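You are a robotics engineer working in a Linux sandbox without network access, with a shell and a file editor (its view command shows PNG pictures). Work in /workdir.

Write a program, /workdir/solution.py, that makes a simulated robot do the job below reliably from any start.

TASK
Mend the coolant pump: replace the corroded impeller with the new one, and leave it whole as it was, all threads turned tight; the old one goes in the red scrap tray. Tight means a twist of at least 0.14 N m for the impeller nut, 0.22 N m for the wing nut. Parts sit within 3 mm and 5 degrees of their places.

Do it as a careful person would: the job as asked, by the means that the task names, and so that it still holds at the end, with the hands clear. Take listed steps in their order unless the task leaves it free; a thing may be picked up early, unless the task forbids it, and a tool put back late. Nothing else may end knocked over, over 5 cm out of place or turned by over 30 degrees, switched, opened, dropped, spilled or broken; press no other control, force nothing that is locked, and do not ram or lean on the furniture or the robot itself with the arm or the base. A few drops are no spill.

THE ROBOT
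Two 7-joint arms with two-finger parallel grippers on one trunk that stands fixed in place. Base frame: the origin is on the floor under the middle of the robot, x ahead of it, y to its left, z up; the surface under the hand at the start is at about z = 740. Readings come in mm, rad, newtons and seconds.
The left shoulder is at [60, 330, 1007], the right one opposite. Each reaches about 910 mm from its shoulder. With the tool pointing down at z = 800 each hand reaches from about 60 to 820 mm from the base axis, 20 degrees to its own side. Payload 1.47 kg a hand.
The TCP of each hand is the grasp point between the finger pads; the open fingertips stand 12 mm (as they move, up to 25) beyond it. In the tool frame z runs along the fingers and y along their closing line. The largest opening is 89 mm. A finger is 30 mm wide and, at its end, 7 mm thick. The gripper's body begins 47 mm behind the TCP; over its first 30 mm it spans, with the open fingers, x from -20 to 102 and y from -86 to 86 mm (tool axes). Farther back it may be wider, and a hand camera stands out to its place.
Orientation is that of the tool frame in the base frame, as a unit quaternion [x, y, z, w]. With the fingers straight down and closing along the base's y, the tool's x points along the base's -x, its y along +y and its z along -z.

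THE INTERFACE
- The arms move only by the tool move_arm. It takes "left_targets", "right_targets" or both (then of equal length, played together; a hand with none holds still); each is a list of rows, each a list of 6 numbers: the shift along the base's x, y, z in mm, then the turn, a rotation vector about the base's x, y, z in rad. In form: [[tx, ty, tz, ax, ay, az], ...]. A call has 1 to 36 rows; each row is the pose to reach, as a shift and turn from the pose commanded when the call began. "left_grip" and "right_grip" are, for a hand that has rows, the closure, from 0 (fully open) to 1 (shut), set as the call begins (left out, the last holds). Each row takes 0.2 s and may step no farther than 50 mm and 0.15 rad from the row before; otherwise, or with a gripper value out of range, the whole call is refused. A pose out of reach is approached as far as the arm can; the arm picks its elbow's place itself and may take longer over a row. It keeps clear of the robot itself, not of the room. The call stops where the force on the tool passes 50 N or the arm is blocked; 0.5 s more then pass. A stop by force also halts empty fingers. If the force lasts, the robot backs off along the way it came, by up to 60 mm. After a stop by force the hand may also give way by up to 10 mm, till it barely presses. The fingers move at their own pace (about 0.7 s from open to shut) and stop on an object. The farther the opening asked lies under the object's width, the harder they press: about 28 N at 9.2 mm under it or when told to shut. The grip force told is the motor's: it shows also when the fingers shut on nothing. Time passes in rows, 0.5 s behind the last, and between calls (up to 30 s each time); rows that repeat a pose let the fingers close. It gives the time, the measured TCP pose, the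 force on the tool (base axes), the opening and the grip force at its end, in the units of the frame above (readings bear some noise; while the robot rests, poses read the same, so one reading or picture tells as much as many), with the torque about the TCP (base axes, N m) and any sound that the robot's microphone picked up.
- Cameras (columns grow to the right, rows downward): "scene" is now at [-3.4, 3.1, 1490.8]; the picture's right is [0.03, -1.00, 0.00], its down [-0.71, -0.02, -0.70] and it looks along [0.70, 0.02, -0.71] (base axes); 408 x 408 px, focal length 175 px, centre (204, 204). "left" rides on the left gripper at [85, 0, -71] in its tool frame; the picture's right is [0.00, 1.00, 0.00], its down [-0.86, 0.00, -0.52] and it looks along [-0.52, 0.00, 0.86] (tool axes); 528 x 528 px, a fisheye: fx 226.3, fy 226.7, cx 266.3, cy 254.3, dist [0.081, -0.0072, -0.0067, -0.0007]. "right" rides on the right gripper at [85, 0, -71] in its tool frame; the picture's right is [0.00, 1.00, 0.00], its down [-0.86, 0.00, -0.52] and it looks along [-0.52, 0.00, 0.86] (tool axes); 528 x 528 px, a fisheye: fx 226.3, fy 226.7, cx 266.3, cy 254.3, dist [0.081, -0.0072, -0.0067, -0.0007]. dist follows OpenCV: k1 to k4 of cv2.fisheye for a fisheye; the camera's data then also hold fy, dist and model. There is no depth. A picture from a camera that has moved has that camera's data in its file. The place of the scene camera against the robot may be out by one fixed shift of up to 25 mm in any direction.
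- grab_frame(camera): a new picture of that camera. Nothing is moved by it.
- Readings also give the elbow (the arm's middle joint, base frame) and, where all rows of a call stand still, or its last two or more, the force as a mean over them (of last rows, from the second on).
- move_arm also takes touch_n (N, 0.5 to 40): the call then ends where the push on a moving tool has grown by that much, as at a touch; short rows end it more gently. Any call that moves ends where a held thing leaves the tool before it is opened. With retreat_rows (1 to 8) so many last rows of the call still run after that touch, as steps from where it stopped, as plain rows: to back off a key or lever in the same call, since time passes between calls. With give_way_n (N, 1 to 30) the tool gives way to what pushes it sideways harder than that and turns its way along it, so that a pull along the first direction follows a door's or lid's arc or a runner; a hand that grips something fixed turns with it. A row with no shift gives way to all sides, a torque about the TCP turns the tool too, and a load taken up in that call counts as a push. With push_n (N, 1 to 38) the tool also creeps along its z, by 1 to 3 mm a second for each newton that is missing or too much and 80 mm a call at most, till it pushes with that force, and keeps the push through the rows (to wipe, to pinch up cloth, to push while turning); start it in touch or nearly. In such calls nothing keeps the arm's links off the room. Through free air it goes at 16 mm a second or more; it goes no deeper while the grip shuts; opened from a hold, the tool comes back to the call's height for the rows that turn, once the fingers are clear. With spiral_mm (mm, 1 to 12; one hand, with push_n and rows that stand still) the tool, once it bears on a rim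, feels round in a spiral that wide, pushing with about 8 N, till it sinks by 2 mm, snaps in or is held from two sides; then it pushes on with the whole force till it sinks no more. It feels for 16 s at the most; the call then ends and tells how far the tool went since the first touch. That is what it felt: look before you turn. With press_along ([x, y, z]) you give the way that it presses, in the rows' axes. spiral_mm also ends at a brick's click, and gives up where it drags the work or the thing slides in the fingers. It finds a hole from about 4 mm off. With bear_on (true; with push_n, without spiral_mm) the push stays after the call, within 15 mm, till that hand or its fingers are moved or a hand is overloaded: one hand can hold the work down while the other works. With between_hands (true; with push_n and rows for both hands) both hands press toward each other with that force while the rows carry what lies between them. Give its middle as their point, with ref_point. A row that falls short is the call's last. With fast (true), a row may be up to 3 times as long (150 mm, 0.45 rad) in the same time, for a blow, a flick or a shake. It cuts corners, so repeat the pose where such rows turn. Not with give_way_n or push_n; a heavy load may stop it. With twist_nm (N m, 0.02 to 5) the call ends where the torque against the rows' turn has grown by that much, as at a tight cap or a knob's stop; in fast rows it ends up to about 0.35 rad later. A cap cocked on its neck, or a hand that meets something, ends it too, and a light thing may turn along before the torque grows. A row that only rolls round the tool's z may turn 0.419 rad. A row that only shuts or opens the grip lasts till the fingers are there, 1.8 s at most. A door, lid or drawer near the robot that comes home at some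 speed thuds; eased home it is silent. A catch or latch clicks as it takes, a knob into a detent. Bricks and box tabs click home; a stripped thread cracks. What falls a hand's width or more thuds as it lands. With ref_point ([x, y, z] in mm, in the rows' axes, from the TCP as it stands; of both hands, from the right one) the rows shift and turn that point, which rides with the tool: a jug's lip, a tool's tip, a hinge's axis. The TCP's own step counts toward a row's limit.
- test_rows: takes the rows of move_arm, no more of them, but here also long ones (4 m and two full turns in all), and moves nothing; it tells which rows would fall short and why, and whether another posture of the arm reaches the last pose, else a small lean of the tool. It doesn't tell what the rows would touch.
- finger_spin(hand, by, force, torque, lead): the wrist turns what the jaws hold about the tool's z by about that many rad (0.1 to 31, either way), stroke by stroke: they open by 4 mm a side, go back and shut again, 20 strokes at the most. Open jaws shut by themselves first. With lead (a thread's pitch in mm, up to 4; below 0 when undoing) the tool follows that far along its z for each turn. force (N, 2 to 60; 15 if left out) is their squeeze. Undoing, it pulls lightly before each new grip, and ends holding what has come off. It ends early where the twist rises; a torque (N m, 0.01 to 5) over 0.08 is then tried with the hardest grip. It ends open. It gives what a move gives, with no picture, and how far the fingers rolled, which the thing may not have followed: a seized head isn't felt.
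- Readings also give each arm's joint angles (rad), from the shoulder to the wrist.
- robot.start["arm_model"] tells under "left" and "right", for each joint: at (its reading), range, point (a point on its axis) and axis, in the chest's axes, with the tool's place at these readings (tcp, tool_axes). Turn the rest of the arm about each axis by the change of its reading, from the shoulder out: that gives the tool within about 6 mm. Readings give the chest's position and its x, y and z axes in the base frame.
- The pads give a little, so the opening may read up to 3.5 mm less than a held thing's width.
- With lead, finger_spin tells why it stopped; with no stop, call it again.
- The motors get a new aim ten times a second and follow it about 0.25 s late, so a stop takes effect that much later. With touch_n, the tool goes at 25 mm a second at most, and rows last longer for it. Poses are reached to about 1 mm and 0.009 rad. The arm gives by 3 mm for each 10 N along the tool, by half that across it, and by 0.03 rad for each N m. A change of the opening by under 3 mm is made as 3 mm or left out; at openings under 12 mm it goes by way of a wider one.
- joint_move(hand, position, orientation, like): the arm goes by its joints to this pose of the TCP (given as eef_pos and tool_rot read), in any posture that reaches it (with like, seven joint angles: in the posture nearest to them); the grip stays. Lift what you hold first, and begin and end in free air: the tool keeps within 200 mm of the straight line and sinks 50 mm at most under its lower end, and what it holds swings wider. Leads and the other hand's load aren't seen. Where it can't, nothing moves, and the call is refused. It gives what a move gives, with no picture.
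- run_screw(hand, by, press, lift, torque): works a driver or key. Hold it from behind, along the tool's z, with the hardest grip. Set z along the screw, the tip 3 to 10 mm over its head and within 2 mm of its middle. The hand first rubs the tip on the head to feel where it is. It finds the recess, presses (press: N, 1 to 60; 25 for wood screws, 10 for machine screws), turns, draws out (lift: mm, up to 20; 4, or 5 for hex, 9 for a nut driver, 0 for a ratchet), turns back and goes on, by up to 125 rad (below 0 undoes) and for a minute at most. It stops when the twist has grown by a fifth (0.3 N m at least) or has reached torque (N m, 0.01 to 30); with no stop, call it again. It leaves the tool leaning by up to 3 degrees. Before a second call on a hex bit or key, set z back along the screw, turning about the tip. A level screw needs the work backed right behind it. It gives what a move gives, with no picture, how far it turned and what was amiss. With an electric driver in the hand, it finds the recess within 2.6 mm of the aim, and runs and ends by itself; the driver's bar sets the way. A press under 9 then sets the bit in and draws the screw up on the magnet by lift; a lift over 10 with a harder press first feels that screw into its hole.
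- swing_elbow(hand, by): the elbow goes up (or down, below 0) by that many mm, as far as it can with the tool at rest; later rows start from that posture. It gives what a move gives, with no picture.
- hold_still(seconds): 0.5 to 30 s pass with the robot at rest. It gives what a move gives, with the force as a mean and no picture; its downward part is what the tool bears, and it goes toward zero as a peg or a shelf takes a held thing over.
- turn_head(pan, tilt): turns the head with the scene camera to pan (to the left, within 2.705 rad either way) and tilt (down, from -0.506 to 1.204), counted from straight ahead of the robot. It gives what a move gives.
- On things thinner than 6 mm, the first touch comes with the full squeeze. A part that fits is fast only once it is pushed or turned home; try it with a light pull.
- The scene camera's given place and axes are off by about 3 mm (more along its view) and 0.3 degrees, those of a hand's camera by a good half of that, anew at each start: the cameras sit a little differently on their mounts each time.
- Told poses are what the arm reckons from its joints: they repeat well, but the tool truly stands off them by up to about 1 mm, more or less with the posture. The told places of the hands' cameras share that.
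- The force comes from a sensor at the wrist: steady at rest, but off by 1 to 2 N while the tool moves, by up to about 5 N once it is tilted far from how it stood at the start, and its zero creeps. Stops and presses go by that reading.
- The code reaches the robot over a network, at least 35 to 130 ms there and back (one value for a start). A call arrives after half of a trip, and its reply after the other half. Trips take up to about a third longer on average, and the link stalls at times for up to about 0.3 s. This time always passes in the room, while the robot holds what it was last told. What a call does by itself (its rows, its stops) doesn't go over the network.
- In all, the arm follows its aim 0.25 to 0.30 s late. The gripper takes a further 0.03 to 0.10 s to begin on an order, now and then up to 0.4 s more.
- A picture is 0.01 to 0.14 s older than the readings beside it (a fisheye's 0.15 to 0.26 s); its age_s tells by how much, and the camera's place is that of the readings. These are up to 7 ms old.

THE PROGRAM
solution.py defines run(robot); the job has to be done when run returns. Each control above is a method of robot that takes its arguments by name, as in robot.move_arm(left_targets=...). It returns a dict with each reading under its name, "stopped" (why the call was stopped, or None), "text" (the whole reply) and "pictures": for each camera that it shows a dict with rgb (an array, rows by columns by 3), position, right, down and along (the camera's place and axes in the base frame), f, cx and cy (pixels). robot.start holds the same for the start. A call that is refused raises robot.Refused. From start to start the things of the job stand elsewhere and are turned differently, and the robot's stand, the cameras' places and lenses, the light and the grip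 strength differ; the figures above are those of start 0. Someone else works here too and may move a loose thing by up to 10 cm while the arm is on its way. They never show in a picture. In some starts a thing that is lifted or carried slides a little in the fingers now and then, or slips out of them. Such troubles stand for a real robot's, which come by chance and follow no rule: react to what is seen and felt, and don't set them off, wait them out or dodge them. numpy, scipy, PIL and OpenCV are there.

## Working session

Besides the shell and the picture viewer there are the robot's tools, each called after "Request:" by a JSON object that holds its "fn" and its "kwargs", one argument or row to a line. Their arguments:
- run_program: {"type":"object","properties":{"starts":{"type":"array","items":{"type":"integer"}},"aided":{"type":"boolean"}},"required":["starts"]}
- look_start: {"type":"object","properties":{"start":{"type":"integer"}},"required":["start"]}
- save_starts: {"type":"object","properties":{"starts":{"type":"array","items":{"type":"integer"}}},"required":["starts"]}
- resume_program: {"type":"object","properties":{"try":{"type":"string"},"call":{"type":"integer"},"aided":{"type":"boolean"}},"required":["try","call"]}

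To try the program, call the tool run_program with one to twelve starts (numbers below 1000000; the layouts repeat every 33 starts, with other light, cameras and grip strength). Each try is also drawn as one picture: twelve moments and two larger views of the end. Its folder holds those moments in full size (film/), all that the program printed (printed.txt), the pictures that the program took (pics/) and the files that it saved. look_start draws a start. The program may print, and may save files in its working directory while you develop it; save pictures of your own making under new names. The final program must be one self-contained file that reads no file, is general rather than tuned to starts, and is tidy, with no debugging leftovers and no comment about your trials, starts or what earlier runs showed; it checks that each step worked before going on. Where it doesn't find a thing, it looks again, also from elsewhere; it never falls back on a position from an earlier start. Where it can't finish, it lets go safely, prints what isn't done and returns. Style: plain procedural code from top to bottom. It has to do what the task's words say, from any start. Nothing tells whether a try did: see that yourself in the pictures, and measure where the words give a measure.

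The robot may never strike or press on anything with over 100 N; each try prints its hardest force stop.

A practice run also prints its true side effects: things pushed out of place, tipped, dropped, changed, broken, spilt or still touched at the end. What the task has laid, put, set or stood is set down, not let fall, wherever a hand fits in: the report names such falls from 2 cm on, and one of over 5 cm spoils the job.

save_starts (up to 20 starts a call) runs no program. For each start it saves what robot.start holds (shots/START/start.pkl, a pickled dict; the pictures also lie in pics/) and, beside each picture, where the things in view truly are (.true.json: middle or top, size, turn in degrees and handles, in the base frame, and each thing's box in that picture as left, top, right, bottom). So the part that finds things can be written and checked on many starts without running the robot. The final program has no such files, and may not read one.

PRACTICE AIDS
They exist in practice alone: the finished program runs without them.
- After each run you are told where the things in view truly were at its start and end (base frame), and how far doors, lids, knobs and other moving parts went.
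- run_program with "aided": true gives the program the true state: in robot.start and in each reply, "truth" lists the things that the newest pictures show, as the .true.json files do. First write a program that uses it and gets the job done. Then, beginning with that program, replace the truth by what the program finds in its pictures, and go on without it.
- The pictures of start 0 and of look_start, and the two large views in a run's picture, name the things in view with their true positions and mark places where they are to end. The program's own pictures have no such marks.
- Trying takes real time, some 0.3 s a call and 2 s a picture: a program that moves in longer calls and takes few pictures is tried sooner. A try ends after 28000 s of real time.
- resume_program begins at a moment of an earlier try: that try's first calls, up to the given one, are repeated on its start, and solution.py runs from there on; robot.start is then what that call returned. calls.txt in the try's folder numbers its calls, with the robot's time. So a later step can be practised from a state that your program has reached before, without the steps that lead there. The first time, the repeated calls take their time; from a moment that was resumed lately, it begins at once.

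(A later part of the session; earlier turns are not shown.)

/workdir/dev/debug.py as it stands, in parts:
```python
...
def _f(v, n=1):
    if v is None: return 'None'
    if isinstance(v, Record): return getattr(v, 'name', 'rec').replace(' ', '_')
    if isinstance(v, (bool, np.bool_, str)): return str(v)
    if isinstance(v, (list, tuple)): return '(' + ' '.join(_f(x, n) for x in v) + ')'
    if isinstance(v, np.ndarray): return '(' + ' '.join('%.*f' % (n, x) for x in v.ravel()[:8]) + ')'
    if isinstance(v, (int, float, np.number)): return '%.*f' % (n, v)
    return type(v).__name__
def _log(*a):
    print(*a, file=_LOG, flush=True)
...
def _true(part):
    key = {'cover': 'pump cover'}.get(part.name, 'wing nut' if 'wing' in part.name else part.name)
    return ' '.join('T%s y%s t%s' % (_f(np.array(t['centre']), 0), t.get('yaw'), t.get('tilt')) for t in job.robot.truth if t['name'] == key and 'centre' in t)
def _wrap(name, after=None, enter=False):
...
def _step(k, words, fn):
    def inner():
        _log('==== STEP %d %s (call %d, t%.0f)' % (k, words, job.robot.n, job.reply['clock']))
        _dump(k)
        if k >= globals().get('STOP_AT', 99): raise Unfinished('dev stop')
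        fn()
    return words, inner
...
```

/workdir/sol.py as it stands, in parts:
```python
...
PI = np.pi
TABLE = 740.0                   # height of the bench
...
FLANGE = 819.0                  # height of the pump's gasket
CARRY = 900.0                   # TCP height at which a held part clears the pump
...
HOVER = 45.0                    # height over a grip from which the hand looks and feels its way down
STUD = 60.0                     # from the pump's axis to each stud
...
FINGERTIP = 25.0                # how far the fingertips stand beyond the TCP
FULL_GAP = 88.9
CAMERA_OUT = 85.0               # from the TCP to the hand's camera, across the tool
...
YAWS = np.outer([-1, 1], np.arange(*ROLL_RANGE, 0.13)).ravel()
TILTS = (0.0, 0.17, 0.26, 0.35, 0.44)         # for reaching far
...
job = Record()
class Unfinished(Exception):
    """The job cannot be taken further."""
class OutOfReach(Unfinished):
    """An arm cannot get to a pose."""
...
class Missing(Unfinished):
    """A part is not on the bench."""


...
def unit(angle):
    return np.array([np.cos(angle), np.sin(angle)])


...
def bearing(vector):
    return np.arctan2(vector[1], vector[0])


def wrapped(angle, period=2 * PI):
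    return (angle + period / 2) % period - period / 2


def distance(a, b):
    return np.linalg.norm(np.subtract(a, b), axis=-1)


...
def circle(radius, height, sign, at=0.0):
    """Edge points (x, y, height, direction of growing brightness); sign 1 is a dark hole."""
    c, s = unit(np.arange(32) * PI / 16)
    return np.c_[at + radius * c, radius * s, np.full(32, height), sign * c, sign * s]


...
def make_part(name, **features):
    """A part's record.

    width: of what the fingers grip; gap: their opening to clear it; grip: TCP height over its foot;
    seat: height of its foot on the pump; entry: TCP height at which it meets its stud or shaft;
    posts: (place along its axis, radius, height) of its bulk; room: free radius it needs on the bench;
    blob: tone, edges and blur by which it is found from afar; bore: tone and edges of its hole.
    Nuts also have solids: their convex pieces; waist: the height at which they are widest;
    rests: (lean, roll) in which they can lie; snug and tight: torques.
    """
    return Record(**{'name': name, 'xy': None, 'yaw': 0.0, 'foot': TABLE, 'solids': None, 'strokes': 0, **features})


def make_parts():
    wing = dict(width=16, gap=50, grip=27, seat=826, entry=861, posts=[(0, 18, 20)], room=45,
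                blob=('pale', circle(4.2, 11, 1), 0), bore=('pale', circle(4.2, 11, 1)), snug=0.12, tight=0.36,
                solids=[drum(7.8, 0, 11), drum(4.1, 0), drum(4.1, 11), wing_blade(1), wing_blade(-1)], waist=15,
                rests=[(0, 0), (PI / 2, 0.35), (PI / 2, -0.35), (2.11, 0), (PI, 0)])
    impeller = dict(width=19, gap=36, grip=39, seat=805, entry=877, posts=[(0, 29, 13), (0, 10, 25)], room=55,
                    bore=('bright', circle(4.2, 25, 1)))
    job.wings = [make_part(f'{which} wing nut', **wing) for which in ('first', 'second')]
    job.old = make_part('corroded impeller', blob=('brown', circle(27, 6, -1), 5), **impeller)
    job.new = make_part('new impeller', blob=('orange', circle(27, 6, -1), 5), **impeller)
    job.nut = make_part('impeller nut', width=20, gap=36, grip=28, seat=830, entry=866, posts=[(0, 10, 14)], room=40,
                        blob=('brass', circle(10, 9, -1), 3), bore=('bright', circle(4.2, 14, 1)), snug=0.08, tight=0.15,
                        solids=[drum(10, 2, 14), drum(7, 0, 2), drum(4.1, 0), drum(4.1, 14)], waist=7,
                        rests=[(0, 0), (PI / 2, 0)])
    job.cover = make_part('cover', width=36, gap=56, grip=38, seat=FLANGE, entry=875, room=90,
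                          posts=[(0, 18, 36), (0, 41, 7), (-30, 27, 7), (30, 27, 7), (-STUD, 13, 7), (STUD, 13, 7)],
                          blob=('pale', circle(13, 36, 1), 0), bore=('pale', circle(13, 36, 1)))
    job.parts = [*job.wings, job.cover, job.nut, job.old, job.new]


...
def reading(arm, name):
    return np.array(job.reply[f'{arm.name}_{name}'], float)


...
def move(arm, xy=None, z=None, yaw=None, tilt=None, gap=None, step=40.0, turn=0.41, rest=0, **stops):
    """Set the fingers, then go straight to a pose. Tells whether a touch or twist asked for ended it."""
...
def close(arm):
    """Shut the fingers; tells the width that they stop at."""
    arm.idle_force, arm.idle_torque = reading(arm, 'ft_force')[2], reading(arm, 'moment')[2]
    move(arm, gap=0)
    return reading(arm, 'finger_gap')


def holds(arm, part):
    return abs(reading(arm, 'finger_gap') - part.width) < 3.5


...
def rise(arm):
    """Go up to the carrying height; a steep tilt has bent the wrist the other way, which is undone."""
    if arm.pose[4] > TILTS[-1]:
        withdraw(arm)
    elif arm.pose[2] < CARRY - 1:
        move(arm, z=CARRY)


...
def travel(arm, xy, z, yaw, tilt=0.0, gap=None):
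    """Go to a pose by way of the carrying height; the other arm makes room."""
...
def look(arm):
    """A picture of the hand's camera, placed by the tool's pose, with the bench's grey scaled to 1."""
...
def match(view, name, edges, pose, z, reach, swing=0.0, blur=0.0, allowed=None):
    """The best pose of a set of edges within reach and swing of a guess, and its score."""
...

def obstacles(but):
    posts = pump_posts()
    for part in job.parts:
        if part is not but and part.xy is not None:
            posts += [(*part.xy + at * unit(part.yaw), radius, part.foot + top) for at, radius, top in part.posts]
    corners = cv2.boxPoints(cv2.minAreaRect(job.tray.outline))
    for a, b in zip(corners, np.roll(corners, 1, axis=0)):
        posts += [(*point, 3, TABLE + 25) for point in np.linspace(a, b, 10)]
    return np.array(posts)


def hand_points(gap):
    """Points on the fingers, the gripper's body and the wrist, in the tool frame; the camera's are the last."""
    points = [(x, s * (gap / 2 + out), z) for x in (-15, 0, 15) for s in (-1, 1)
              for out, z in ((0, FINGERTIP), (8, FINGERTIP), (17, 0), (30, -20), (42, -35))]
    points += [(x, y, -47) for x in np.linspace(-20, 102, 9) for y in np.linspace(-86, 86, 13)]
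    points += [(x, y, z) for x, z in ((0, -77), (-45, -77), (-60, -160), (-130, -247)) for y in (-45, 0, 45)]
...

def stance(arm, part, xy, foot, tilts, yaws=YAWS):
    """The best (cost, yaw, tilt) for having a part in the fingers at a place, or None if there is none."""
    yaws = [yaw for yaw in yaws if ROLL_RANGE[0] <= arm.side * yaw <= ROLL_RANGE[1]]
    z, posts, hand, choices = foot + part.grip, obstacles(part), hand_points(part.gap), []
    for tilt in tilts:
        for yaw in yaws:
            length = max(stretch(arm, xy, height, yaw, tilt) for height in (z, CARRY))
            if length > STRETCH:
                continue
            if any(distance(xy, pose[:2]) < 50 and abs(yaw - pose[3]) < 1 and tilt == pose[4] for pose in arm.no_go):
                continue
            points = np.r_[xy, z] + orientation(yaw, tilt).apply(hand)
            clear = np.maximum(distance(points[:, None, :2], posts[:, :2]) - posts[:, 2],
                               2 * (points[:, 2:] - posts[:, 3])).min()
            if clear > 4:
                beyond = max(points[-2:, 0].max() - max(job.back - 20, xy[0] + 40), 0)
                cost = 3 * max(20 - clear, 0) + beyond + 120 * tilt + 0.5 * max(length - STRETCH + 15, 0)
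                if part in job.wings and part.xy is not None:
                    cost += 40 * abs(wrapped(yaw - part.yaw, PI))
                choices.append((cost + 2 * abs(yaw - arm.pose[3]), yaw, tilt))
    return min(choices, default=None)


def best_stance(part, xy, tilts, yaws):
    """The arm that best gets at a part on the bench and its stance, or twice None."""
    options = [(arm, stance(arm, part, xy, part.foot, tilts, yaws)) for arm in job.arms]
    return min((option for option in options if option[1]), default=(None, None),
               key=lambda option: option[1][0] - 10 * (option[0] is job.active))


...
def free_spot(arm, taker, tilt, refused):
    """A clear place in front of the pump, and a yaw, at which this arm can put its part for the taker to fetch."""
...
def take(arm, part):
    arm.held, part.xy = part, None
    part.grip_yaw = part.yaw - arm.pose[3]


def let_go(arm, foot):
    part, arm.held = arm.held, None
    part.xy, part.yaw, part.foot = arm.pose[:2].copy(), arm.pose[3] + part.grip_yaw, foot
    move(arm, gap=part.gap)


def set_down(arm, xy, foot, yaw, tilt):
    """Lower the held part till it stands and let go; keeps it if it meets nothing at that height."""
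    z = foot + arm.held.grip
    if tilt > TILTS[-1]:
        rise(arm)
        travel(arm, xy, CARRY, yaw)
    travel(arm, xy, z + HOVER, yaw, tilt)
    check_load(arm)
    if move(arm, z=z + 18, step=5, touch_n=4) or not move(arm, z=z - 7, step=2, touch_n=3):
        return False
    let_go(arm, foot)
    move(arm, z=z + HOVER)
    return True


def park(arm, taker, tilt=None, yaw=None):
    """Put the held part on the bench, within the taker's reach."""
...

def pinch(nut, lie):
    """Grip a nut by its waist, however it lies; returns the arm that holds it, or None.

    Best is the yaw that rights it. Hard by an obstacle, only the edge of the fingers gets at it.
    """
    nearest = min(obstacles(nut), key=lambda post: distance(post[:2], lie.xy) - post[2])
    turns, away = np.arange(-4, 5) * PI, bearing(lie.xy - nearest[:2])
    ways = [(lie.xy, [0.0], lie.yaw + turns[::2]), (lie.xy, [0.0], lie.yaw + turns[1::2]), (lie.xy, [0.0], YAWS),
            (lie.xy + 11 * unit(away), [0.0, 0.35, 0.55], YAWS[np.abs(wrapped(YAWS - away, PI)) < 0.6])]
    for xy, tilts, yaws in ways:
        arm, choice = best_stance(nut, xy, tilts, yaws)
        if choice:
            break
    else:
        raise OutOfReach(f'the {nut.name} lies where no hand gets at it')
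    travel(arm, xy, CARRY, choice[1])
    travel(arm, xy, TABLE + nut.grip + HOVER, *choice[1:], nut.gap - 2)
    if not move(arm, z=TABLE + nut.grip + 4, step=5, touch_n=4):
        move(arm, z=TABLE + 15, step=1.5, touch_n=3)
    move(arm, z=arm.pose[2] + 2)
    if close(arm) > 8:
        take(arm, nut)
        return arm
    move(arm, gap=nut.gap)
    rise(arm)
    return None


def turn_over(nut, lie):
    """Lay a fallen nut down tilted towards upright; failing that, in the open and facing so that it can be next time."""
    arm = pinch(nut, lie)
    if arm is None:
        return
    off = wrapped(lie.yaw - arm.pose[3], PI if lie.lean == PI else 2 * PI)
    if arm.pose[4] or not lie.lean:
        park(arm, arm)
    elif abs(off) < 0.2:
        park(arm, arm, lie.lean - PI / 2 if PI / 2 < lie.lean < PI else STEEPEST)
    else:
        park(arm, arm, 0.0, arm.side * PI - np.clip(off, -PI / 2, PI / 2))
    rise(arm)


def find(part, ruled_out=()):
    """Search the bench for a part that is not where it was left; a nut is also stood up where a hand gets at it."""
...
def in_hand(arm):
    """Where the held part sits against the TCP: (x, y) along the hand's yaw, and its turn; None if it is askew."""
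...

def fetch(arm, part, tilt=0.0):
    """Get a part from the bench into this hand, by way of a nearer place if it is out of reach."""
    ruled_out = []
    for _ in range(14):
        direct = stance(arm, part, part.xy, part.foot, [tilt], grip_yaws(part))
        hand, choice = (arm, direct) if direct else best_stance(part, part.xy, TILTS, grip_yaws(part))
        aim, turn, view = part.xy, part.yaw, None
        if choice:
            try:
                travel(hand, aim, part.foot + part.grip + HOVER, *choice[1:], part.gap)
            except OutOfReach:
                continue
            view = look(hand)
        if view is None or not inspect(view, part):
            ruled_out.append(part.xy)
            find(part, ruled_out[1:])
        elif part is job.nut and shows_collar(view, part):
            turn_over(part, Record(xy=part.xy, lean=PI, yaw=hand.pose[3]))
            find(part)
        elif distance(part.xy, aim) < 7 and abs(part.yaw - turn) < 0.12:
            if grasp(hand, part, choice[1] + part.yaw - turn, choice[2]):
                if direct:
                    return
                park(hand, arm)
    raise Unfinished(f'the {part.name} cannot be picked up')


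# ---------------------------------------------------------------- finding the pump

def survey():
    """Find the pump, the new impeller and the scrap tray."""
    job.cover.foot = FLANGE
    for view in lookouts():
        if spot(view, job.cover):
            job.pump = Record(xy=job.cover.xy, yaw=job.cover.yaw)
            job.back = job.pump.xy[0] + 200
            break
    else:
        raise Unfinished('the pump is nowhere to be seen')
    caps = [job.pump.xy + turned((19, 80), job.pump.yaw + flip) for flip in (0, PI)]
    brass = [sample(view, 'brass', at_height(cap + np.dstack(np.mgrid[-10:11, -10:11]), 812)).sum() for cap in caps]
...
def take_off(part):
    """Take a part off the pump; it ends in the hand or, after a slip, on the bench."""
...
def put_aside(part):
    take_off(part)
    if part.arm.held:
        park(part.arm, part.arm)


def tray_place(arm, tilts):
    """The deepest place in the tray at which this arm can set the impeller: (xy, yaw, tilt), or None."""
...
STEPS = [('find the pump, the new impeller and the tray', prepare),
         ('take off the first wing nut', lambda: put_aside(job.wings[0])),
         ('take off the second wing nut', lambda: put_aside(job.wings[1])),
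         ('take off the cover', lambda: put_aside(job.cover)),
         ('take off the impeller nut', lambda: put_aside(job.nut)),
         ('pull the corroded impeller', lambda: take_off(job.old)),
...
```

```bash
cd /workdir && python3 - <<'EOF'
s = open('sol.py').read()
def rep(a, b, n=1):
    global s
    assert s.count(a) == n, (s.count(a), a)
    s = s.replace(a, b)

# obstacles: only what stands higher than the part's foot; the fingers also sweep inwards
rep("""        posts += [(*point, 3, TABLE + 25) for point in np.linspace(a, b, 10)]
    return np.array(posts)


def hand_points(gap):
    \"\"\"Points on the fingers, the gripper's body and the wrist, in the tool frame; the camera's are the last.\"\"\"
    points = [(x, s * (gap / 2 + out), z) for x in (-15, 0, 15) for s in (-1, 1)
              for out, z in ((0, FINGERTIP), (8, FINGERTIP), (17, 0), (30, -20), (42, -35))]
""", """        posts += [(*point, 3, TABLE + 25) for point in np.linspace(a, b, 10)]
    return np.array([post for post in posts if post[3] > foot])


def hand_points(gap):
    \"\"\"Points on the fingers, the gripper's body and the wrist, in the tool frame; the camera's are the last.\"\"\"
    points = [(x, s * (gap / 2 + out), z) for x in (-15, 0, 15) for s in (-1, 1)
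              for out, z in ((-8, FINGERTIP), (0, FINGERTIP), (8, FINGERTIP), (17, 0), (30, -20), (42, -35))]
""")
rep("def obstacles(but):\n", "def obstacles(but, foot):\n    \"\"\"All that stands in the way of a part at this height, as upright cylinders.\"\"\"\n")
rep("foot + part.grip, obstacles(part), hand_points", "foot + part.grip, obstacles(part, foot), hand_points")

a = s.index('def pinch(nut, lie):'); b = s.index('def turn_over(nut, lie):')
s = s[:a] + '''def pinch(part, xy, yaw=0.0):
    """Grip a part by its waist, however it lies; returns the arm that holds it, or None.

    The given yaw is best. Hard by an obstacle, only the edge of the fingers gets at it.
    """
    nearest = min(obstacles(part, part.foot), key=lambda post: distance(post[:2], xy) - post[2])
    turns, away = np.arange(-4, 5) * PI, bearing(xy - nearest[:2])
    ways = [(xy, [0.0], yaw + turns[::2]), (xy, [0.0], yaw + turns[1::2]), (xy, [0.0], YAWS),
            (xy + 11 * unit(away), [0.0, 0.35, 0.55], YAWS[np.abs(wrapped(YAWS - away, PI)) < 0.6])]
    for xy, tilts, yaws in ways:
        arm, choice = best_stance(part, xy, tilts, yaws)
        if choice:
            break
    else:
        raise OutOfReach(f'the {part.name} lies where no hand gets at it')
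    travel(arm, xy, CARRY, choice[1])
    travel(arm, xy, part.foot + part.grip + HOVER, *choice[1:], part.gap - 2)
    if not move(arm, z=part.foot + part.grip + 4, step=5, touch_n=4):
        move(arm, z=part.foot + 15, step=1.5, touch_n=3)
    move(arm, z=arm.pose[2] + 2)
    if close(arm) > 8 and not move(arm, z=arm.pose[2] + 20, step=4, touch_n=10):
        take(arm, part)
        return arm
    move(arm, gap=part.gap)
    rise(arm)
    return None


''' + s[b:]
rep("    arm = pinch(nut, lie)\n", "    arm = pinch(nut, lie.xy, lie.yaw)\n")
open('sol.py', 'w').write(s)
EOF
grep -n "def recover" -A14 sol.py; grep -n "def scrap" -A28 sol.py
```

```text
894:def recover(arm, part):
895-    """After a slip, get the part to stand on the bench; if it is not there, it may be back on its stud or shaft."""
896-    print(f'The {part.name} slipped out of the fingers.')
897-    arm.held, part.xy = None, arm.pose[:2].copy()
898-    move(arm, gap=part.gap)
899-    rise(arm)
900-    try:
901-        find(part)
902-    except Missing:
903-        put_aside(part)
904-
905-
906-def in_hand(arm):
907-    """Where the held part sits against the TCP: (x, y) along the hand's yaw, and its turn; None if it is askew."""
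908-    part, view, tcp, yaw = arm.held, look(arm), place(arm), heading(arm, arm.pose[3])
1200:def scrap():
1201-    """Set the corroded impeller down in the tray, changing hands over the bench where need be."""
1202-    old, arm = job.old, job.old.arm
1203-    for _ in range(10):
1204-        try:
1205-            if arm.held is None:
1206-                arm, tilt = tray_carrier()
1207-                fetch(arm, old, tilt)
1208-            target = tray_place(arm, arm.pose[4:])
1209-            if target is None:
1210-                park(arm, tray_carrier()[0])
1211-                continue
1212-            xy, yaw, tilt = target
1213-            travel(arm, xy, CARRY, yaw, tilt)
1214-            if not spot_tray(look(arm)):
1215-                park(arm, arm)
1216-                search_tray()
1217-            elif depth_in_tray(xy) > 40 and set_down(arm, xy, TRAY, yaw, tilt):
1218-                if any(lies_in_tray(view) for view in islice(lookouts(xy), 2)):
1219-                    return
1220-        except Dropped:
1221-            recover(arm, old)
1222-        except OutOfReach:
1223-            pass
1224-    raise Unfinished('the corroded impeller does not get into the tray')
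1225-
1226-
1227-# ---------------------------------------------------------------- building the pump up
1228-
```

```bash
cd /workdir && python3 - <<'EOF'
s = open('sol.py').read()
def rep(a, b, n=1):
    global s
    assert s.count(a) == n, (s.count(a), a)
    s = s.replace(a, b)
rep("""    if close(arm) > 8 and not move(arm, z=arm.pose[2] + 20, step=4, touch_n=10):
        take(arm, part)
        return arm
    move(arm, gap=part.gap)
""", """    with suppress(Dropped):
        if close(arm) > 8 and not move(arm, z=arm.pose[2] + 20, step=4, touch_n=10):
            take(arm, part)
            return arm
    move(arm, gap=part.span)
""")
rep("arm, choice = best_stance(part, xy, tilts, yaws)\n", "arm, choice = best_stance(part, xy, tilts, yaws, part.span)\n")
rep("*choice[1:], part.gap - 2)", "*choice[1:], part.span)")
rep("def stance(arm, part, xy, foot, tilts, yaws=YAWS):", "def stance(arm, part, xy, foot, tilts, yaws=YAWS, gap=None):")
rep("hand_points(part.gap), []", "hand_points(gap or part.gap), []")
rep("def best_stance(part, xy, tilts, yaws):", "def best_stance(part, xy, tilts, yaws, gap=None):")
rep("stance(arm, part, xy, part.foot, tilts, yaws)) for arm", "stance(arm, part, xy, part.foot, tilts, yaws, gap)) for arm")
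rep("wing = dict(width=16, gap=50, grip=27, seat=826, entry=861, posts=[(0, 18, 20)], room=45,", "wing = dict(width=16, gap=50, span=48, grip=27, seat=826, entry=861, posts=[(0, 18, 20)], room=45,")
rep("impeller = dict(width=19, gap=36, grip=39, seat=805,", "impeller = dict(width=19, gap=36, span=80, grip=39, seat=805,")
rep("""width=20, gap=36, grip=28, seat=830, entry=866, posts=[(0, 10, 14)], room=40,
                        blob=('brass', circle(10, 9, -1), 3), bore=('bright', circle(4.2, 14, 1)), snug=0.08, tight=0.15,
""", """width=20, gap=36, span=34, grip=28, seat=830, entry=866,
                        posts=[(0, 10, 14)], room=40, snug=0.08, tight=0.15,
                        blob=('brass', circle(10, 9, -1), 3), bore=('bright', circle(4.2, 14, 1)),
""")
rep("width=36, gap=56, grip=38,", "width=36, gap=56, span=60, grip=38,")
rep("""    width: of what the fingers grip; gap: their opening to clear it; grip: TCP height over its foot;
""", """    width: of what the fingers grip; gap: their opening to clear it; span: the same, however it lies;
    grip: TCP height over its foot;
""")
rep("""    part.xy, part.yaw, part.foot = arm.pose[:2].copy(), arm.pose[3] + part.grip_yaw, foot
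    move(arm, gap=part.gap)
""", """    part.xy, part.yaw, part.foot = arm.pose[:2].copy(), arm.pose[3] + part.grip_yaw, foot
    move(arm, gap=max(part.gap, min(reading(arm, 'finger_gap') + 10, FULL_GAP)))
""")
rep("not move(arm, z=z - 7, step=2, touch_n=3):", "not move(arm, z=foot + FINGERTIP - 5, step=2, touch_n=3):")
a = s.index('def recover(arm, part):'); b = s.index('def in_hand(arm):')
s = s[:a] + '''def pick_off_pump(part):
    """Put a part on the bench that has fallen on top of the pump, or back onto its stud or shaft."""
    arm, (name, edges, blur) = part.arm, part.blob
    other_studs = [wing.home for wing in job.wings if wing is not part]
    part.foot = part.seat if part in job.wings else FLANGE

    def allowed(xy):
        return (distance(xy, job.pump.xy) < STUD + 6) & (distance(xy[:, None], other_studs).min(1) > 12)

    travel(arm, job.pump.xy - [CAMERA_OUT, 0], CARRY, arm.side * PI, gap=FULL_GAP)
    pose, score = match(look(arm), name, edges, np.r_[job.pump.xy, 0], part.foot, STUD + 6, 0, blur, allowed)
    if score < 0.2 or distance(pose[:2], part.home) < 8:
        return put_aside(part)
    hand = pinch(part, pose[:2])
    if hand:
        park(hand, arm, 0.0)


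def recover(arm, part):
    """After a slip, get the part to stand on the bench."""
    print(f'The {part.name} slipped out of the fingers.')
    arm.held, part.xy = None, arm.pose[:2].copy()
    move(arm, gap=part.gap)
    rise(arm)
    for _ in range(3):
        with suppress(Missing):
            return find(part)
        pick_off_pump(part)
    find(part)


''' + s[b:]
rep('''def fetch(arm, part, tilt=0.0):
    """Get a part from the bench into this hand, by way of a nearer place if it is out of reach."""
    ruled_out = []
    for _ in range(14):''', '''def pick_up(arm, part, tilt):
    """Get an upright part from the bench into this hand, by way of a nearer place if it is out of reach."""
    ruled_out = []
    for _ in range(9):''')
rep('''                park(hand, arm)
    raise Unfinished(f'the {part.name} cannot be picked up')
''', '''                park(hand, arm)
    raise Missing(f'the {part.name} does not stand upright')


def fetch(arm, part, tilt=0.0):
    """Pick a part up. One that lies askew is first laid down anew; the corroded impeller is kept as it comes."""
    for _ in range(3):
        with suppress(Missing):
            return pick_up(arm, part, tilt)
        hand = pinch(part, part.xy)
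        if hand and part is job.old:
            return
        if hand:
            park(hand, arm, 0.0)
        find(part)
    raise Unfinished(f'the {part.name} cannot be picked up')
''')
rep('''    """A part is not on the bench."""''', '''    """A part does not stand on the bench."""''')
rep("""                fetch(arm, old, tilt)
            target = tray_place(arm, arm.pose[4:])
""", """                fetch(arm, old, tilt)
                arm = job.active
            target = tray_place(arm, arm.pose[4:] if holds(arm, old) else TILTS)
""")
open('sol.py', 'w').write(s)
EOF
cat > dev/h5.py <<'EOF'

# ---- HARNESS: let parts go over the pump, recover them and go on
_wrap('pinch', None, True); _wrap('pick_off_pump', None, True); _wrap('pick_up', None, True)
def _spill(part, lo, hi, inward=False):
    rng = job.rng
    arm = part.arm
    take_off(part)
    if arm.held is None: return
    xy, _ = free_spot(arm, arm, 0.0, [])
    way = (xy - part.home) / distance(xy, part.home)
    if inward:
        way = unit(bearing(job.pump.xy - part.home) + rng.choice([-1, 1]) * rng.uniform(0.4, 0.9))
    d = rng.uniform(lo, hi)
    move(arm, z=CARRY)
    move(arm, part.home + d * way)
    _log('@@ DROP', part.name, 'd %.0f at' % d, _f(arm.pose[:2] - job.pump.xy))
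    recover(arm, part)
    _log('@@ DONE', part.name, _true(part))
def _first():
    job.rng = np.random.default_rng(int(abs(job.robot.start['left_eef_pos'][0] * 10)))
    _spill(job.wings[0], 14, 42, True)
STEPS[1:] = [_step(1, 'w1', _first), STEPS[2], STEPS[3], STEPS[4], _step(5, 'old', lambda: _spill(job.old, 5, 50)), STEPS[6]]
EOF
cat sol.py dev/debug.py dev/h5.py > solution.py; python3 -c "import ast;ast.parse(open('/workdir/solution.py').read())"
```

```text
(no output)
```

Request:
{"fn": "run_program", "kwargs": {
  "starts": [343,344,345,346,347,348,349,350,351,352,353,354],
  "aided": true
}}

```text
start 343: the program ran to its end; ended at 442 s after 381 calls; force stops 0; side effects: none; picture: runs/040_start343/film.png
truly, at the start (base frame, mm): new impeller middle [783.0, -113.0, 753.0], turned 46.0 degrees; pump cover middle [635.0, -100.0, 837.0], turned -90.0 degrees; wing nut middle [635.0, -40.0, 836.0], turned -90.0 degrees; wing nut middle [635.0, -160.0, 836.0], turned -90.0 degrees; red scrap tray top [609.0, 26.0, 744.0], turned -171.0 degrees; scrap tray middle [609.0, 26.0, 752.0], turned -171.0 degrees
truly, at the end (base frame, mm): new impeller middle [783.0, -113.0, 753.0], turned 46.0 degrees; pump cover middle [635.0, -100.0, 837.0], turned -90.0 degrees; red scrap tray top [609.0, 26.0, 744.0], turned -171.0 degrees
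The first wing nut slipped out of the fingers.
Stopped: the first wing nut is nowhere to be seen.
Not done: w1; take off the second wing nut; take off the cover; take off the impeller nut; old; put it in the scrap tray.

start 344: the program ran to its end; ended at 574 s after 522 calls; force stops 0; side effects: none; picture: runs/040_start344/film.png
truly, at the start (base frame, mm): new impeller middle [498.0, 170.0, 753.0], turned 148.0 degrees; pump cover middle [585.0, 100.0, 837.0], turned -90.0 degrees; impeller nut middle [585.0, 100.0, 837.0], turned -90.0 degrees; wing nut middle [585.0, 160.0, 836.0], turned -90.0 degrees; wing nut middle [585.0, 40.0, 836.0], turned -90.0 degrees; red scrap tray top [670.0, 330.0, 744.0], turned -90.0 degrees
truly, at the end (base frame, mm): new impeller middle [498.0, 170.0, 753.0], turned 148.0 degrees; pump cover middle [585.0, 100.0, 837.0], turned -90.0 degrees; red scrap tray top [670.0, 330.0, 744.0], turned -90.0 degrees; scrap tray middle [670.0, 330.0, 752.0], turned -90.0 degrees
The first wing nut slipped out of the fingers.
Stopped: the first wing nut is nowhere to be seen.
Not done: w1; take off the second wing nut; take off the cover; take off the impeller nut; old; put it in the scrap tray.

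start 345: the program ran to its end; ended at 226 s after 164 calls; force stops 0; side effects: none; picture: runs/040_start345/film.png
truly, at the start (base frame, mm): new impeller middle [770.0, -76.0, 753.0], turned -56.0 degrees; pump cover middle [635.0, 0.0, 837.0], turned -90.0 degrees; wing nut middle [635.0, 60.0, 836.0], turned -90.0 degrees; wing nut middle [635.0, -60.0, 836.0], turned -90.0 degrees; red scrap tray top [720.0, 230.0, 744.0], turned -90.0 degrees; scrap tray middle [720.0, 230.0, 752.0], turned -90.0 degrees
truly, at the end (base frame, mm): new impeller middle [770.0, -76.0, 753.0], turned -56.0 degrees; pump cover middle [635.0, 0.0, 837.0], turned -90.0 degrees; impeller nut middle [635.0, 0.0, 837.0], turned -90.0 degrees; wing nut middle [614.0, 25.0, 836.0], turned -106.0 degrees; wing nut middle [635.0, -60.0, 836.0], turned -90.0 degrees; corroded impeller middle [635.0, 0.0, 817.0], turned -90.0 degrees; red scrap tray top [720.0, 230.0, 744.0], turned -90.0 degrees
The first wing nut slipped out of the fingers.
Stopped: the left arm does not reach far enough.
Not done: w1; take off the second wing nut; take off the cover; take off the impeller nut; old; put it in the scrap tray.

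start 346: the program ran to its end; ended at 620 s after 558 calls; force stops 0; side effects: none; picture: runs/040_start346/film.png
truly, at the start (base frame, mm): new impeller middle [534.0, 74.0, 753.0], turned -143.0 degrees; pump cover middle [585.0, -50.0, 837.0], turned -90.0 degrees; wing nut middle [585.0, 10.0, 836.0], turned -90.0 degrees; wing nut middle [585.0, -110.0, 836.0], turned -90.0 degrees; red scrap tray top [670.0, 180.0, 744.0], turned -90.0 degrees; scrap tray middle [670.0, 180.0, 752.0], turned -90.0 degrees
truly, at the end (base frame, mm): new impeller middle [534.0, 74.0, 753.0], turned -143.0 degrees; pump cover middle [585.0, -50.0, 837.0], turned -90.0 degrees; wing nut middle [585.0, -110.0, 836.0], turned -90.0 degrees; red scrap tray top [670.0, 180.0, 744.0], turned -90.0 degrees
The first wing nut slipped out of the fingers.
Stopped: the first wing nut is nowhere to be seen.
Not done: w1; take off the second wing nut; take off the cover; take off the impeller nut; old; put it in the scrap tray.

start 347: the program ran to its end; ended at 576 s after 516 calls; force stops 0; side effects: none; picture: runs/040_start347/film.png
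truly, at the start (base frame, mm): new impeller middle [619.0, -196.0, 753.0], turned -43.0 degrees; pump cover middle [585.0, -50.0, 837.0], turned -90.0 degrees; wing nut middle [585.0, 10.0, 836.0], turned -90.0 degrees; wing nut middle [585.0, -110.0, 836.0], turned -90.0 degrees; red scrap tray top [670.0, 180.0, 744.0], turned -90.0 degrees
truly, at the end (base frame, mm): new impeller middle [619.0, -196.0, 753.0], turned -43.0 degrees; pump cover middle [585.0, -50.0, 837.0], turned -90.0 degrees; wing nut middle [585.0, -110.0, 836.0], turned -90.0 degrees; red scrap tray top [670.0, 180.0, 744.0], turned -90.0 degrees
The first wing nut slipped out of the fingers.
Stopped: the first wing nut is nowhere to be seen.
Not done: w1; take off the second wing nut; take off the cover; take off the impeller nut; old; put it in the scrap tray.

start 348: the program ran to its end; ended at 644 s after 591 calls; force stops 0; side effects: none; picture: runs/040_start348/film.png
truly, at the start (base frame, mm): new impeller middle [631.0, -119.0, 753.0], turned 95.0 degrees; pump cover middle [585.0, 0.0, 837.0], turned -90.0 degrees; wing nut middle [585.0, 60.0, 836.0], turned -90.0 degrees; wing nut middle [585.0, -60.0, 836.0], turned -90.0 degrees; red scrap tray top [670.0, 230.0, 744.0], turned -90.0 degrees; scrap tray middle [670.0, 230.0, 752.0], turned -90.0 degrees
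truly, at the end (base frame, mm): new impeller middle [631.0, -119.0, 753.0], turned 95.0 degrees; pump cover middle [585.0, 0.0, 837.0], turned -90.0 degrees; wing nut middle [585.0, -60.0, 836.0], turned -90.0 degrees; red scrap tray top [670.0, 230.0, 744.0], turned -90.0 degrees
The first wing nut slipped out of the fingers.
Stopped: the first wing nut is nowhere to be seen.
Not done: w1; take off the second wing nut; take off the cover; take off the impeller nut; old; put it in the scrap tray.

start 349: the program ran to its end; ended at 160 s after 101 calls; force stops 0; side effects: none; picture: runs/040_start349/film.png
truly, at the start (base frame, mm): new impeller middle [515.0, 45.0, 753.0], turned 8.0 degrees; pump cover middle [685.0, 50.0, 837.0], turned -90.0 degrees; wing nut middle [685.0, 110.0, 836.0], turned -90.0 degrees; wing nut middle [685.0, -10.0, 836.0], turned -90.0 degrees; red scrap tray top [770.0, 280.0, 744.0], turned -90.0 degrees
truly, at the end (base frame, mm): new impeller middle [515.0, 45.0, 753.0], turned 8.0 degrees; pump cover middle [685.0, 50.0, 837.0], turned -90.0 degrees; impeller nut middle [685.0, 50.0, 837.0], turned -90.0 degrees; wing nut middle [685.0, 110.0, 836.0], turned -90.0 degrees; wing nut middle [506.0, -89.0, 750.0], turned -98.0 degrees; red scrap tray top [770.0, 280.0, 744.0], turned -90.0 degrees
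Stopped: the right arm falls short.
Not done: w1; take off the second wing nut; take off the cover; take off the impeller nut; old; put it in the scrap tray.

start 350: the program ran to its end; ended at 1017 s after 909 calls; force stops 0; side effects: none; picture: runs/040_start350/film.png
truly, at the start (base frame, mm): new impeller middle [468.0, 1.0, 753.0], turned -94.0 degrees; pump cover middle [585.0, 100.0, 837.0], turned -90.0 degrees; impeller nut middle [585.0, 100.0, 837.0], turned -90.0 degrees; wing nut middle [585.0, 160.0, 836.0], turned -90.0 degrees; wing nut middle [585.0, 40.0, 836.0], turned -90.0 degrees; red scrap tray top [670.0, 330.0, 744.0], turned -90.0 degrees
truly, at the end (base frame, mm): new impeller middle [468.0, 1.0, 753.0], turned -94.0 degrees; pump cover middle [585.0, 100.0, 837.0], turned -90.0 degrees; wing nut middle [568.0, 128.0, 836.0], turned -97.0 degrees; red scrap tray top [670.0, 330.0, 744.0], turned -90.0 degrees; scrap tray middle [670.0, 330.0, 752.0], turned -90.0 degrees
The first wing nut slipped out of the fingers.
Stopped: the first wing nut is nowhere to be seen.
Not done: w1; take off the second wing nut; take off the cover; take off the impeller nut; old; put it in the scrap tray.

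start 351: the program ran to its end; ended at 640 s after 431 calls; force stops 0; side effects: none; picture: runs/040_start351/film.png
truly, at the start (base frame, mm): new impeller middle [725.0, -239.0, 753.0], turned 136.0 degrees; pump cover middle [635.0, 0.0, 837.0], turned -90.0 degrees; wing nut middle [635.0, 60.0, 836.0], turned -90.0 degrees; wing nut middle [635.0, -60.0, 836.0], turned -90.0 degrees; red scrap tray top [720.0, 230.0, 744.0], turned -90.0 degrees; scrap tray middle [720.0, 230.0, 752.0], turned -90.0 degrees
truly, at the end (base frame, mm): new impeller middle [725.0, -239.0, 753.0], turned 136.0 degrees; pump cover middle [455.0, 280.0, 758.0], turned -90.0 degrees; impeller nut middle [375.0, 100.0, 747.0], turned -93.0 degrees; wing nut middle [419.0, 18.0, 750.0], turned 59.0 degrees; wing nut middle [455.0, 140.0, 750.0], turned -94.0 degrees; corroded impeller middle [722.0, 230.0, 757.0], turned -12.0 degrees; red scrap tray top [720.0, 230.0, 744.0], turned -90.0 degrees
The first wing nut slipped out of the fingers.
The corroded impeller slipped out of the fingers.
The pump is mended and the corroded impeller lies in the scrap tray.

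start 352: the program ran to its end; ended at 792 s after 592 calls; force stops 0; side effects: none; picture: runs/040_start352/film.png
truly, at the start (base frame, mm): new impeller middle [557.0, -139.0, 753.0], turned 5.0 degrees; pump cover middle [635.0, -50.0, 837.0], turned -90.0 degrees; wing nut middle [635.0, 10.0, 836.0], turned -90.0 degrees; wing nut middle [635.0, -110.0, 836.0], turned -90.0 degrees; red scrap tray top [605.0, 104.0, 744.0], turned 65.0 degrees; scrap tray middle [605.0, 104.0, 752.0], turned 65.0 degrees
truly, at the end (base frame, mm): new impeller middle [557.0, -139.0, 753.0], turned 5.0 degrees; pump cover middle [356.0, -90.0, 758.0], turned -90.0 degrees; impeller nut middle [496.0, -269.0, 747.0], turned -91.0 degrees; wing nut middle [370.0, -41.0, 757.0], turned -105.0 degrees; wing nut middle [455.0, -191.0, 750.0], turned -95.0 degrees; corroded impeller middle [609.0, 100.0, 756.0], turned 107.0 degrees; red scrap tray top [605.0, 104.0, 744.0], turned 65.0 degrees
The first wing nut slipped out of the fingers.
The corroded impeller slipped out of the fingers.
The pump is mended and the corroded impeller lies in the scrap tray.

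start 353: the program ran to its end; ended at 590 s after 519 calls; force stops 0; side effects: none; picture: runs/040_start353/film.png
truly, at the start (base frame, mm): new impeller middle [448.0, -62.0, 753.0], turned -163.0 degrees; pump cover middle [585.0, -50.0, 837.0], turned -90.0 degrees; impeller nut middle [585.0, -50.0, 837.0], turned -90.0 degrees; wing nut middle [585.0, 10.0, 836.0], turned -90.0 degrees; wing nut middle [585.0, -110.0, 836.0], turned -90.0 degrees; red scrap tray top [616.0, 94.0, 744.0], turned -178.0 degrees; scrap tray middle [616.0, 94.0, 752.0], turned -178.0 degrees
truly, at the end (base frame, mm): new impeller middle [448.0, -62.0, 753.0], turned -163.0 degrees; pump cover middle [585.0, -50.0, 837.0], turned -90.0 degrees; wing nut middle [585.0, -110.0, 836.0], turned -90.0 degrees; red scrap tray top [616.0, 94.0, 744.0], turned -178.0 degrees
The first wing nut slipped out of the fingers.
Stopped: the first wing nut is nowhere to be seen.
Not done: w1; take off the second wing nut; take off the cover; take off the impeller nut; old; put it in the scrap tray.

start 354: the program ran to its end; ended at 438 s after 388 calls; force stops 0; side effects: none; picture: runs/040_start354/film.png
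truly, at the start (base frame, mm): new impeller middle [614.0, -97.0, 753.0], turned -65.0 degrees; pump cover middle [635.0, 50.0, 837.0], turned -90.0 degrees; wing nut middle [635.0, 110.0, 836.0], turned -90.0 degrees; wing nut middle [635.0, -10.0, 836.0], turned -90.0 degrees; red scrap tray top [720.0, 280.0, 744.0], turned -90.0 degrees
truly, at the end (base frame, mm): new impeller middle [614.0, -97.0, 753.0], turned -65.0 degrees; pump cover middle [635.0, 50.0, 837.0], turned -90.0 degrees; impeller nut middle [635.0, 50.0, 837.0], turned -90.0 degrees; wing nut middle [616.0, 95.0, 836.0], turned -104.0 degrees; wing nut middle [635.0, -10.0, 836.0], turned -90.0 degrees; corroded impeller middle [635.0, 50.0, 817.0], turned -90.0 degrees; red scrap tray top [720.0, 280.0, 744.0], turned -90.0 degrees
The first wing nut slipped out of the fingers.
Stopped: the left arm does not reach far enough.
Not done: w1; take off the second wing nut; take off the cover; take off the impeller nut; old; put it in the scrap tray.
```

```bash
cd /workdir && for r in 343 344 345 346 347 350 353 354; do echo "## $r"; awk '/>> pick_off_pump/{c++} c==1' runs/040_start$r/log.txt | grep -v "test_rows ok" | grep "<<\|>>\|G0\|STOP\|short" | sed 's/ F(.*M([^)]*)//' | cut -c1-200 | head -9; done; echo; tail -22 runs/040_start349/log.txt | cut -c1-330
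```

```text
## 343
>> pick_off_pump (first_wing_nut)
  << match() = ((700.15 -111.34 0.00) 0.47) pale
>> pinch (first_wing_nut (700.1 -111.3))
#140 t206 r n1 G0 p(700.7 -111.4 843.5) y-3.14 l0.000 g0.0 j70.3  
  << pinch(first_wing_nut) = None 
  << pick_off_pump(first_wing_nut) = None 
>> find (first_wing_nut)
>> search (first_wing_nut ())
  << spot(first_wing_nut) = False (614.5 -71.2) T(613 -72 836) y-105.0 t0 T(635 -160 836) y-90.0 t0
## 344
>> pick_off_pump (first_wing_nut)
  << match() = ((650.08 88.41 0.00) 0.48) pale
>> pinch (first_wing_nut (650.1 88.4))
#246 t295 l n1 G0 p(650.1 88.9 842.8) y-3.14 l0.002 g0.0 j70.4  
  << pinch(first_wing_nut) = None 
  << pick_off_pump(first_wing_nut) = None 
>> find (first_wing_nut)
>> search (first_wing_nut ())
  << repose(first_wing_nut) = rec views 1 score 0.21 at (445.8 25.2) lean 90 yaw 1.05 
## 345
>> pick_off_pump (first_wing_nut)
  << match() = ((699.86 -11.81 0.00) 0.53) pale
>> pinch (first_wing_nut (699.9 -11.8))
#160 test_rows left hand would fall short: row 4, 5, 6 (row 4: the arm is stretched; short by 29.0 mm and 0.0 rad; no clear posture reaches the last pose from here; it does with the tool turned by [0.
#163 test_rows left hand would fall short: row 4, 5, 6 (row 4: the arm is stretched; short by 30.0 mm and 0.0 rad; no clear posture reaches the last pose from here; it does with the tool turned by [0.
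## 346
>> pick_off_pump (first_wing_nut)
  << match() = ((650.03 -62.61 0.00) 0.54) pale
>> pinch (first_wing_nut (650.0 -62.6))
#193 t258 r n1 G0 p(650.0 -62.7 842.9) y-3.14 l0.006 g0.0 j70.4  
  << pinch(first_wing_nut) = None 
  << pick_off_pump(first_wing_nut) = None 
>> find (first_wing_nut)
>> search (first_wing_nut ())
  << repose(first_wing_nut) = rec views 1 score 0.21 at (444.6 -124.2) lean 90 yaw 1.05 
## 347
>> pick_off_pump (first_wing_nut)
  << match() = ((649.41 -61.33 0.00) 0.48) pale
>> pinch (first_wing_nut (649.4 -61.3))
#190 t257 r n1 G0 p(650.0 -61.4 843.2) y3.14 l0.002 g0.0 j70.4  
  << pinch(first_wing_nut) = None 
  << pick_off_pump(first_wing_nut) = None 
>> find (first_wing_nut)
>> search (first_wing_nut ())
  << repose(first_wing_nut) = rec views 1 score 0.22 at (445.2 -123.4) lean 90 yaw 1.22 
## 350
>> pick_off_pump (first_wing_nut)
  << match() = ((649.90 88.09 0.00) 0.51) pale
>> pinch (first_wing_nut (649.9 88.1))
#292 t368 l n1 G0 p(650.1 87.8 843.9) y-3.14 l0.002 g0.0 j70.4  
  << pinch(first_wing_nut) = None 
  << pick_off_pump(first_wing_nut) = None 
>> find (first_wing_nut)
>> search (first_wing_nut ())
  << repose(first_wing_nut) = rec views 1 score 0.24 at (345.2 172.3) lean 90 yaw 2.09 
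## 353
>> pick_off_pump (first_wing_nut)
  << match() = ((649.92 -61.23 0.00) 0.50) pale
>> pinch (first_wing_nut (649.9 -61.2))
#193 t261 r n1 G0 p(650.5 -60.7 843.0) y-3.14 l0.002 g0.0 j70.4  
  << pinch(first_wing_nut) = None 
  << pick_off_pump(first_wing_nut) = None 
>> find (first_wing_nut)
>> search (first_wing_nut ())
  << repose(first_wing_nut) = rec views 1 score 0.25 at (444.4 -108.0) lean 121 yaw 2.44 
## 354
>> pick_off_pump (first_wing_nut)
  << match() = ((700.29 38.57 0.00) 0.51) pale
>> pinch (first_wing_nut (700.3 38.6))
#283 t329 l n2 p(708.9 38.4 899.6) y2.43 l0.006 g88.8 j7-0.3  left hand out of reach, approached as far as the arm can: row 1 (row 1: the arm is stretched; short by 5.0 mm and 0.017 rad)
#291 t340 l n1 G0 p(712.2 39.7 843.5) y2.43 l0.342 g0.0 j7-0.4  
  << pinch(first_wing_nut) = None 
  << pick_off_pump(first_wing_nut) = None 
>> find (first_wing_nut)
>> search (first_wing_nut ())

  << back_off(right second_wing_nut) = None strokes 12 home (684.87 -9.89)
  << free_spot(right right) = ((505.13 -90.28) -1.52) 
#87 t142 r n1 p(685.4 -9.5 899.7) y-1.57 l0.002 F(-0.1 0.4 0.3) M(-0.07 -0.02 0.00) g15.5 j7-1.0  
#88 t142 r n1 p(690.0 -2.7 899.5) y-1.57 l0.000 F(0.2 0.1 -0.7) M(-0.01 0.04 0.00) g15.5 j7-1.1  right hand out of reach, approached as far as the arm can: row 1 (row 1: the arm is stretched; short by 19.0 mm and 0.0 rad)
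#89 t144 r n2 to6 p(688.7 -3.7 904.3) y-1.57 l0.002 F(0.1 -0.2 -0.1) M(0.03 0.01 0.00) g15.5 j7-1.1  
>> park (right right)
  << free_spot(right right) = ((505.13 -90.28) -1.52) 
>> set_down (right (505.1 -90.3) 740.0 -1.5 0.0)
#90 test_rows ok
#91 t146 r n6 p(504.6 -90.0 899.1) y-1.57 l0.002 F(0.0 -0.2 0.0) M(0.03 0.02 0.00) g15.5 j7-1.0  
#92 t146 r n1 p(504.8 -89.9 899.2) y-1.52 l0.002 F(0.4 -0.1 0.0) M(0.01 0.06 0.00) g15.5 j7-1.1  
#93 t148 r n4 p(504.4 -90.7 811.1) y-1.52 l0.002 F(-0.1 0.0 -0.4) M(0.01 0.00 0.00) g15.5 j7-1.1  
#94 t149 r n2 p(506.1 -90.2 812.8) y-1.52 l0.002 F(-0.2 0.1 -0.2) M(-0.01 -0.02 0.00) g15.5 j7-1.1  
#95 t151 r n6 to4 p(505.9 -90.3 785.3) y-1.52 l0.002 F(0.1 0.2 -0.2) M(-0.02 0.02 0.00) g15.5 j7-1.1  
#96 t154 r n13 to3 p(506.2 -90.1 767.2) y-1.52 l0.002 F(-0.1 0.1 0.2) M(-0.02 0.00 0.00) g15.5 j7-1.0 STOP:stopped in row 12 (right hand): the force on the tool change 
#97 t155 r n1 G50 p(506.2 -90.1 767.2) y-1.52 l0.002 F(-0.1 0.2 -0.2) M(-0.02 -0.01 0.01) g50.0 j7-1.0  
#98 t156 r n2 p(505.6 -90.1 811.7) y-1.52 l0.002 F(-0.1 -0.2 -0.4) M(0.03 -0.02 0.00) g50.0 j7-1.1  
  << set_down(right) = True 
  << park(right right) = None 
#99 t157 r n3 p(505.4 -90.4 899.7) y-1.52 l0.003 F(-0.3 -0.2 -0.3) M(0.02 -0.03 0.00) g50.0 j7-1.1  
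#100 t158 r n2 p(506.0 -90.1 969.2) y-1.52 l0.003 F(0.1 0.0 -0.5) M(0.01 0.02 0.00) g50.0 j7-1.1  
#101 t160 r n1 p(329.7 -379.9 1030.1) y-3.14 l0.004 F(-0.2 -0.3 0.1) M(0.05 -0.02 -0.01) g50.0 j70.1  
```

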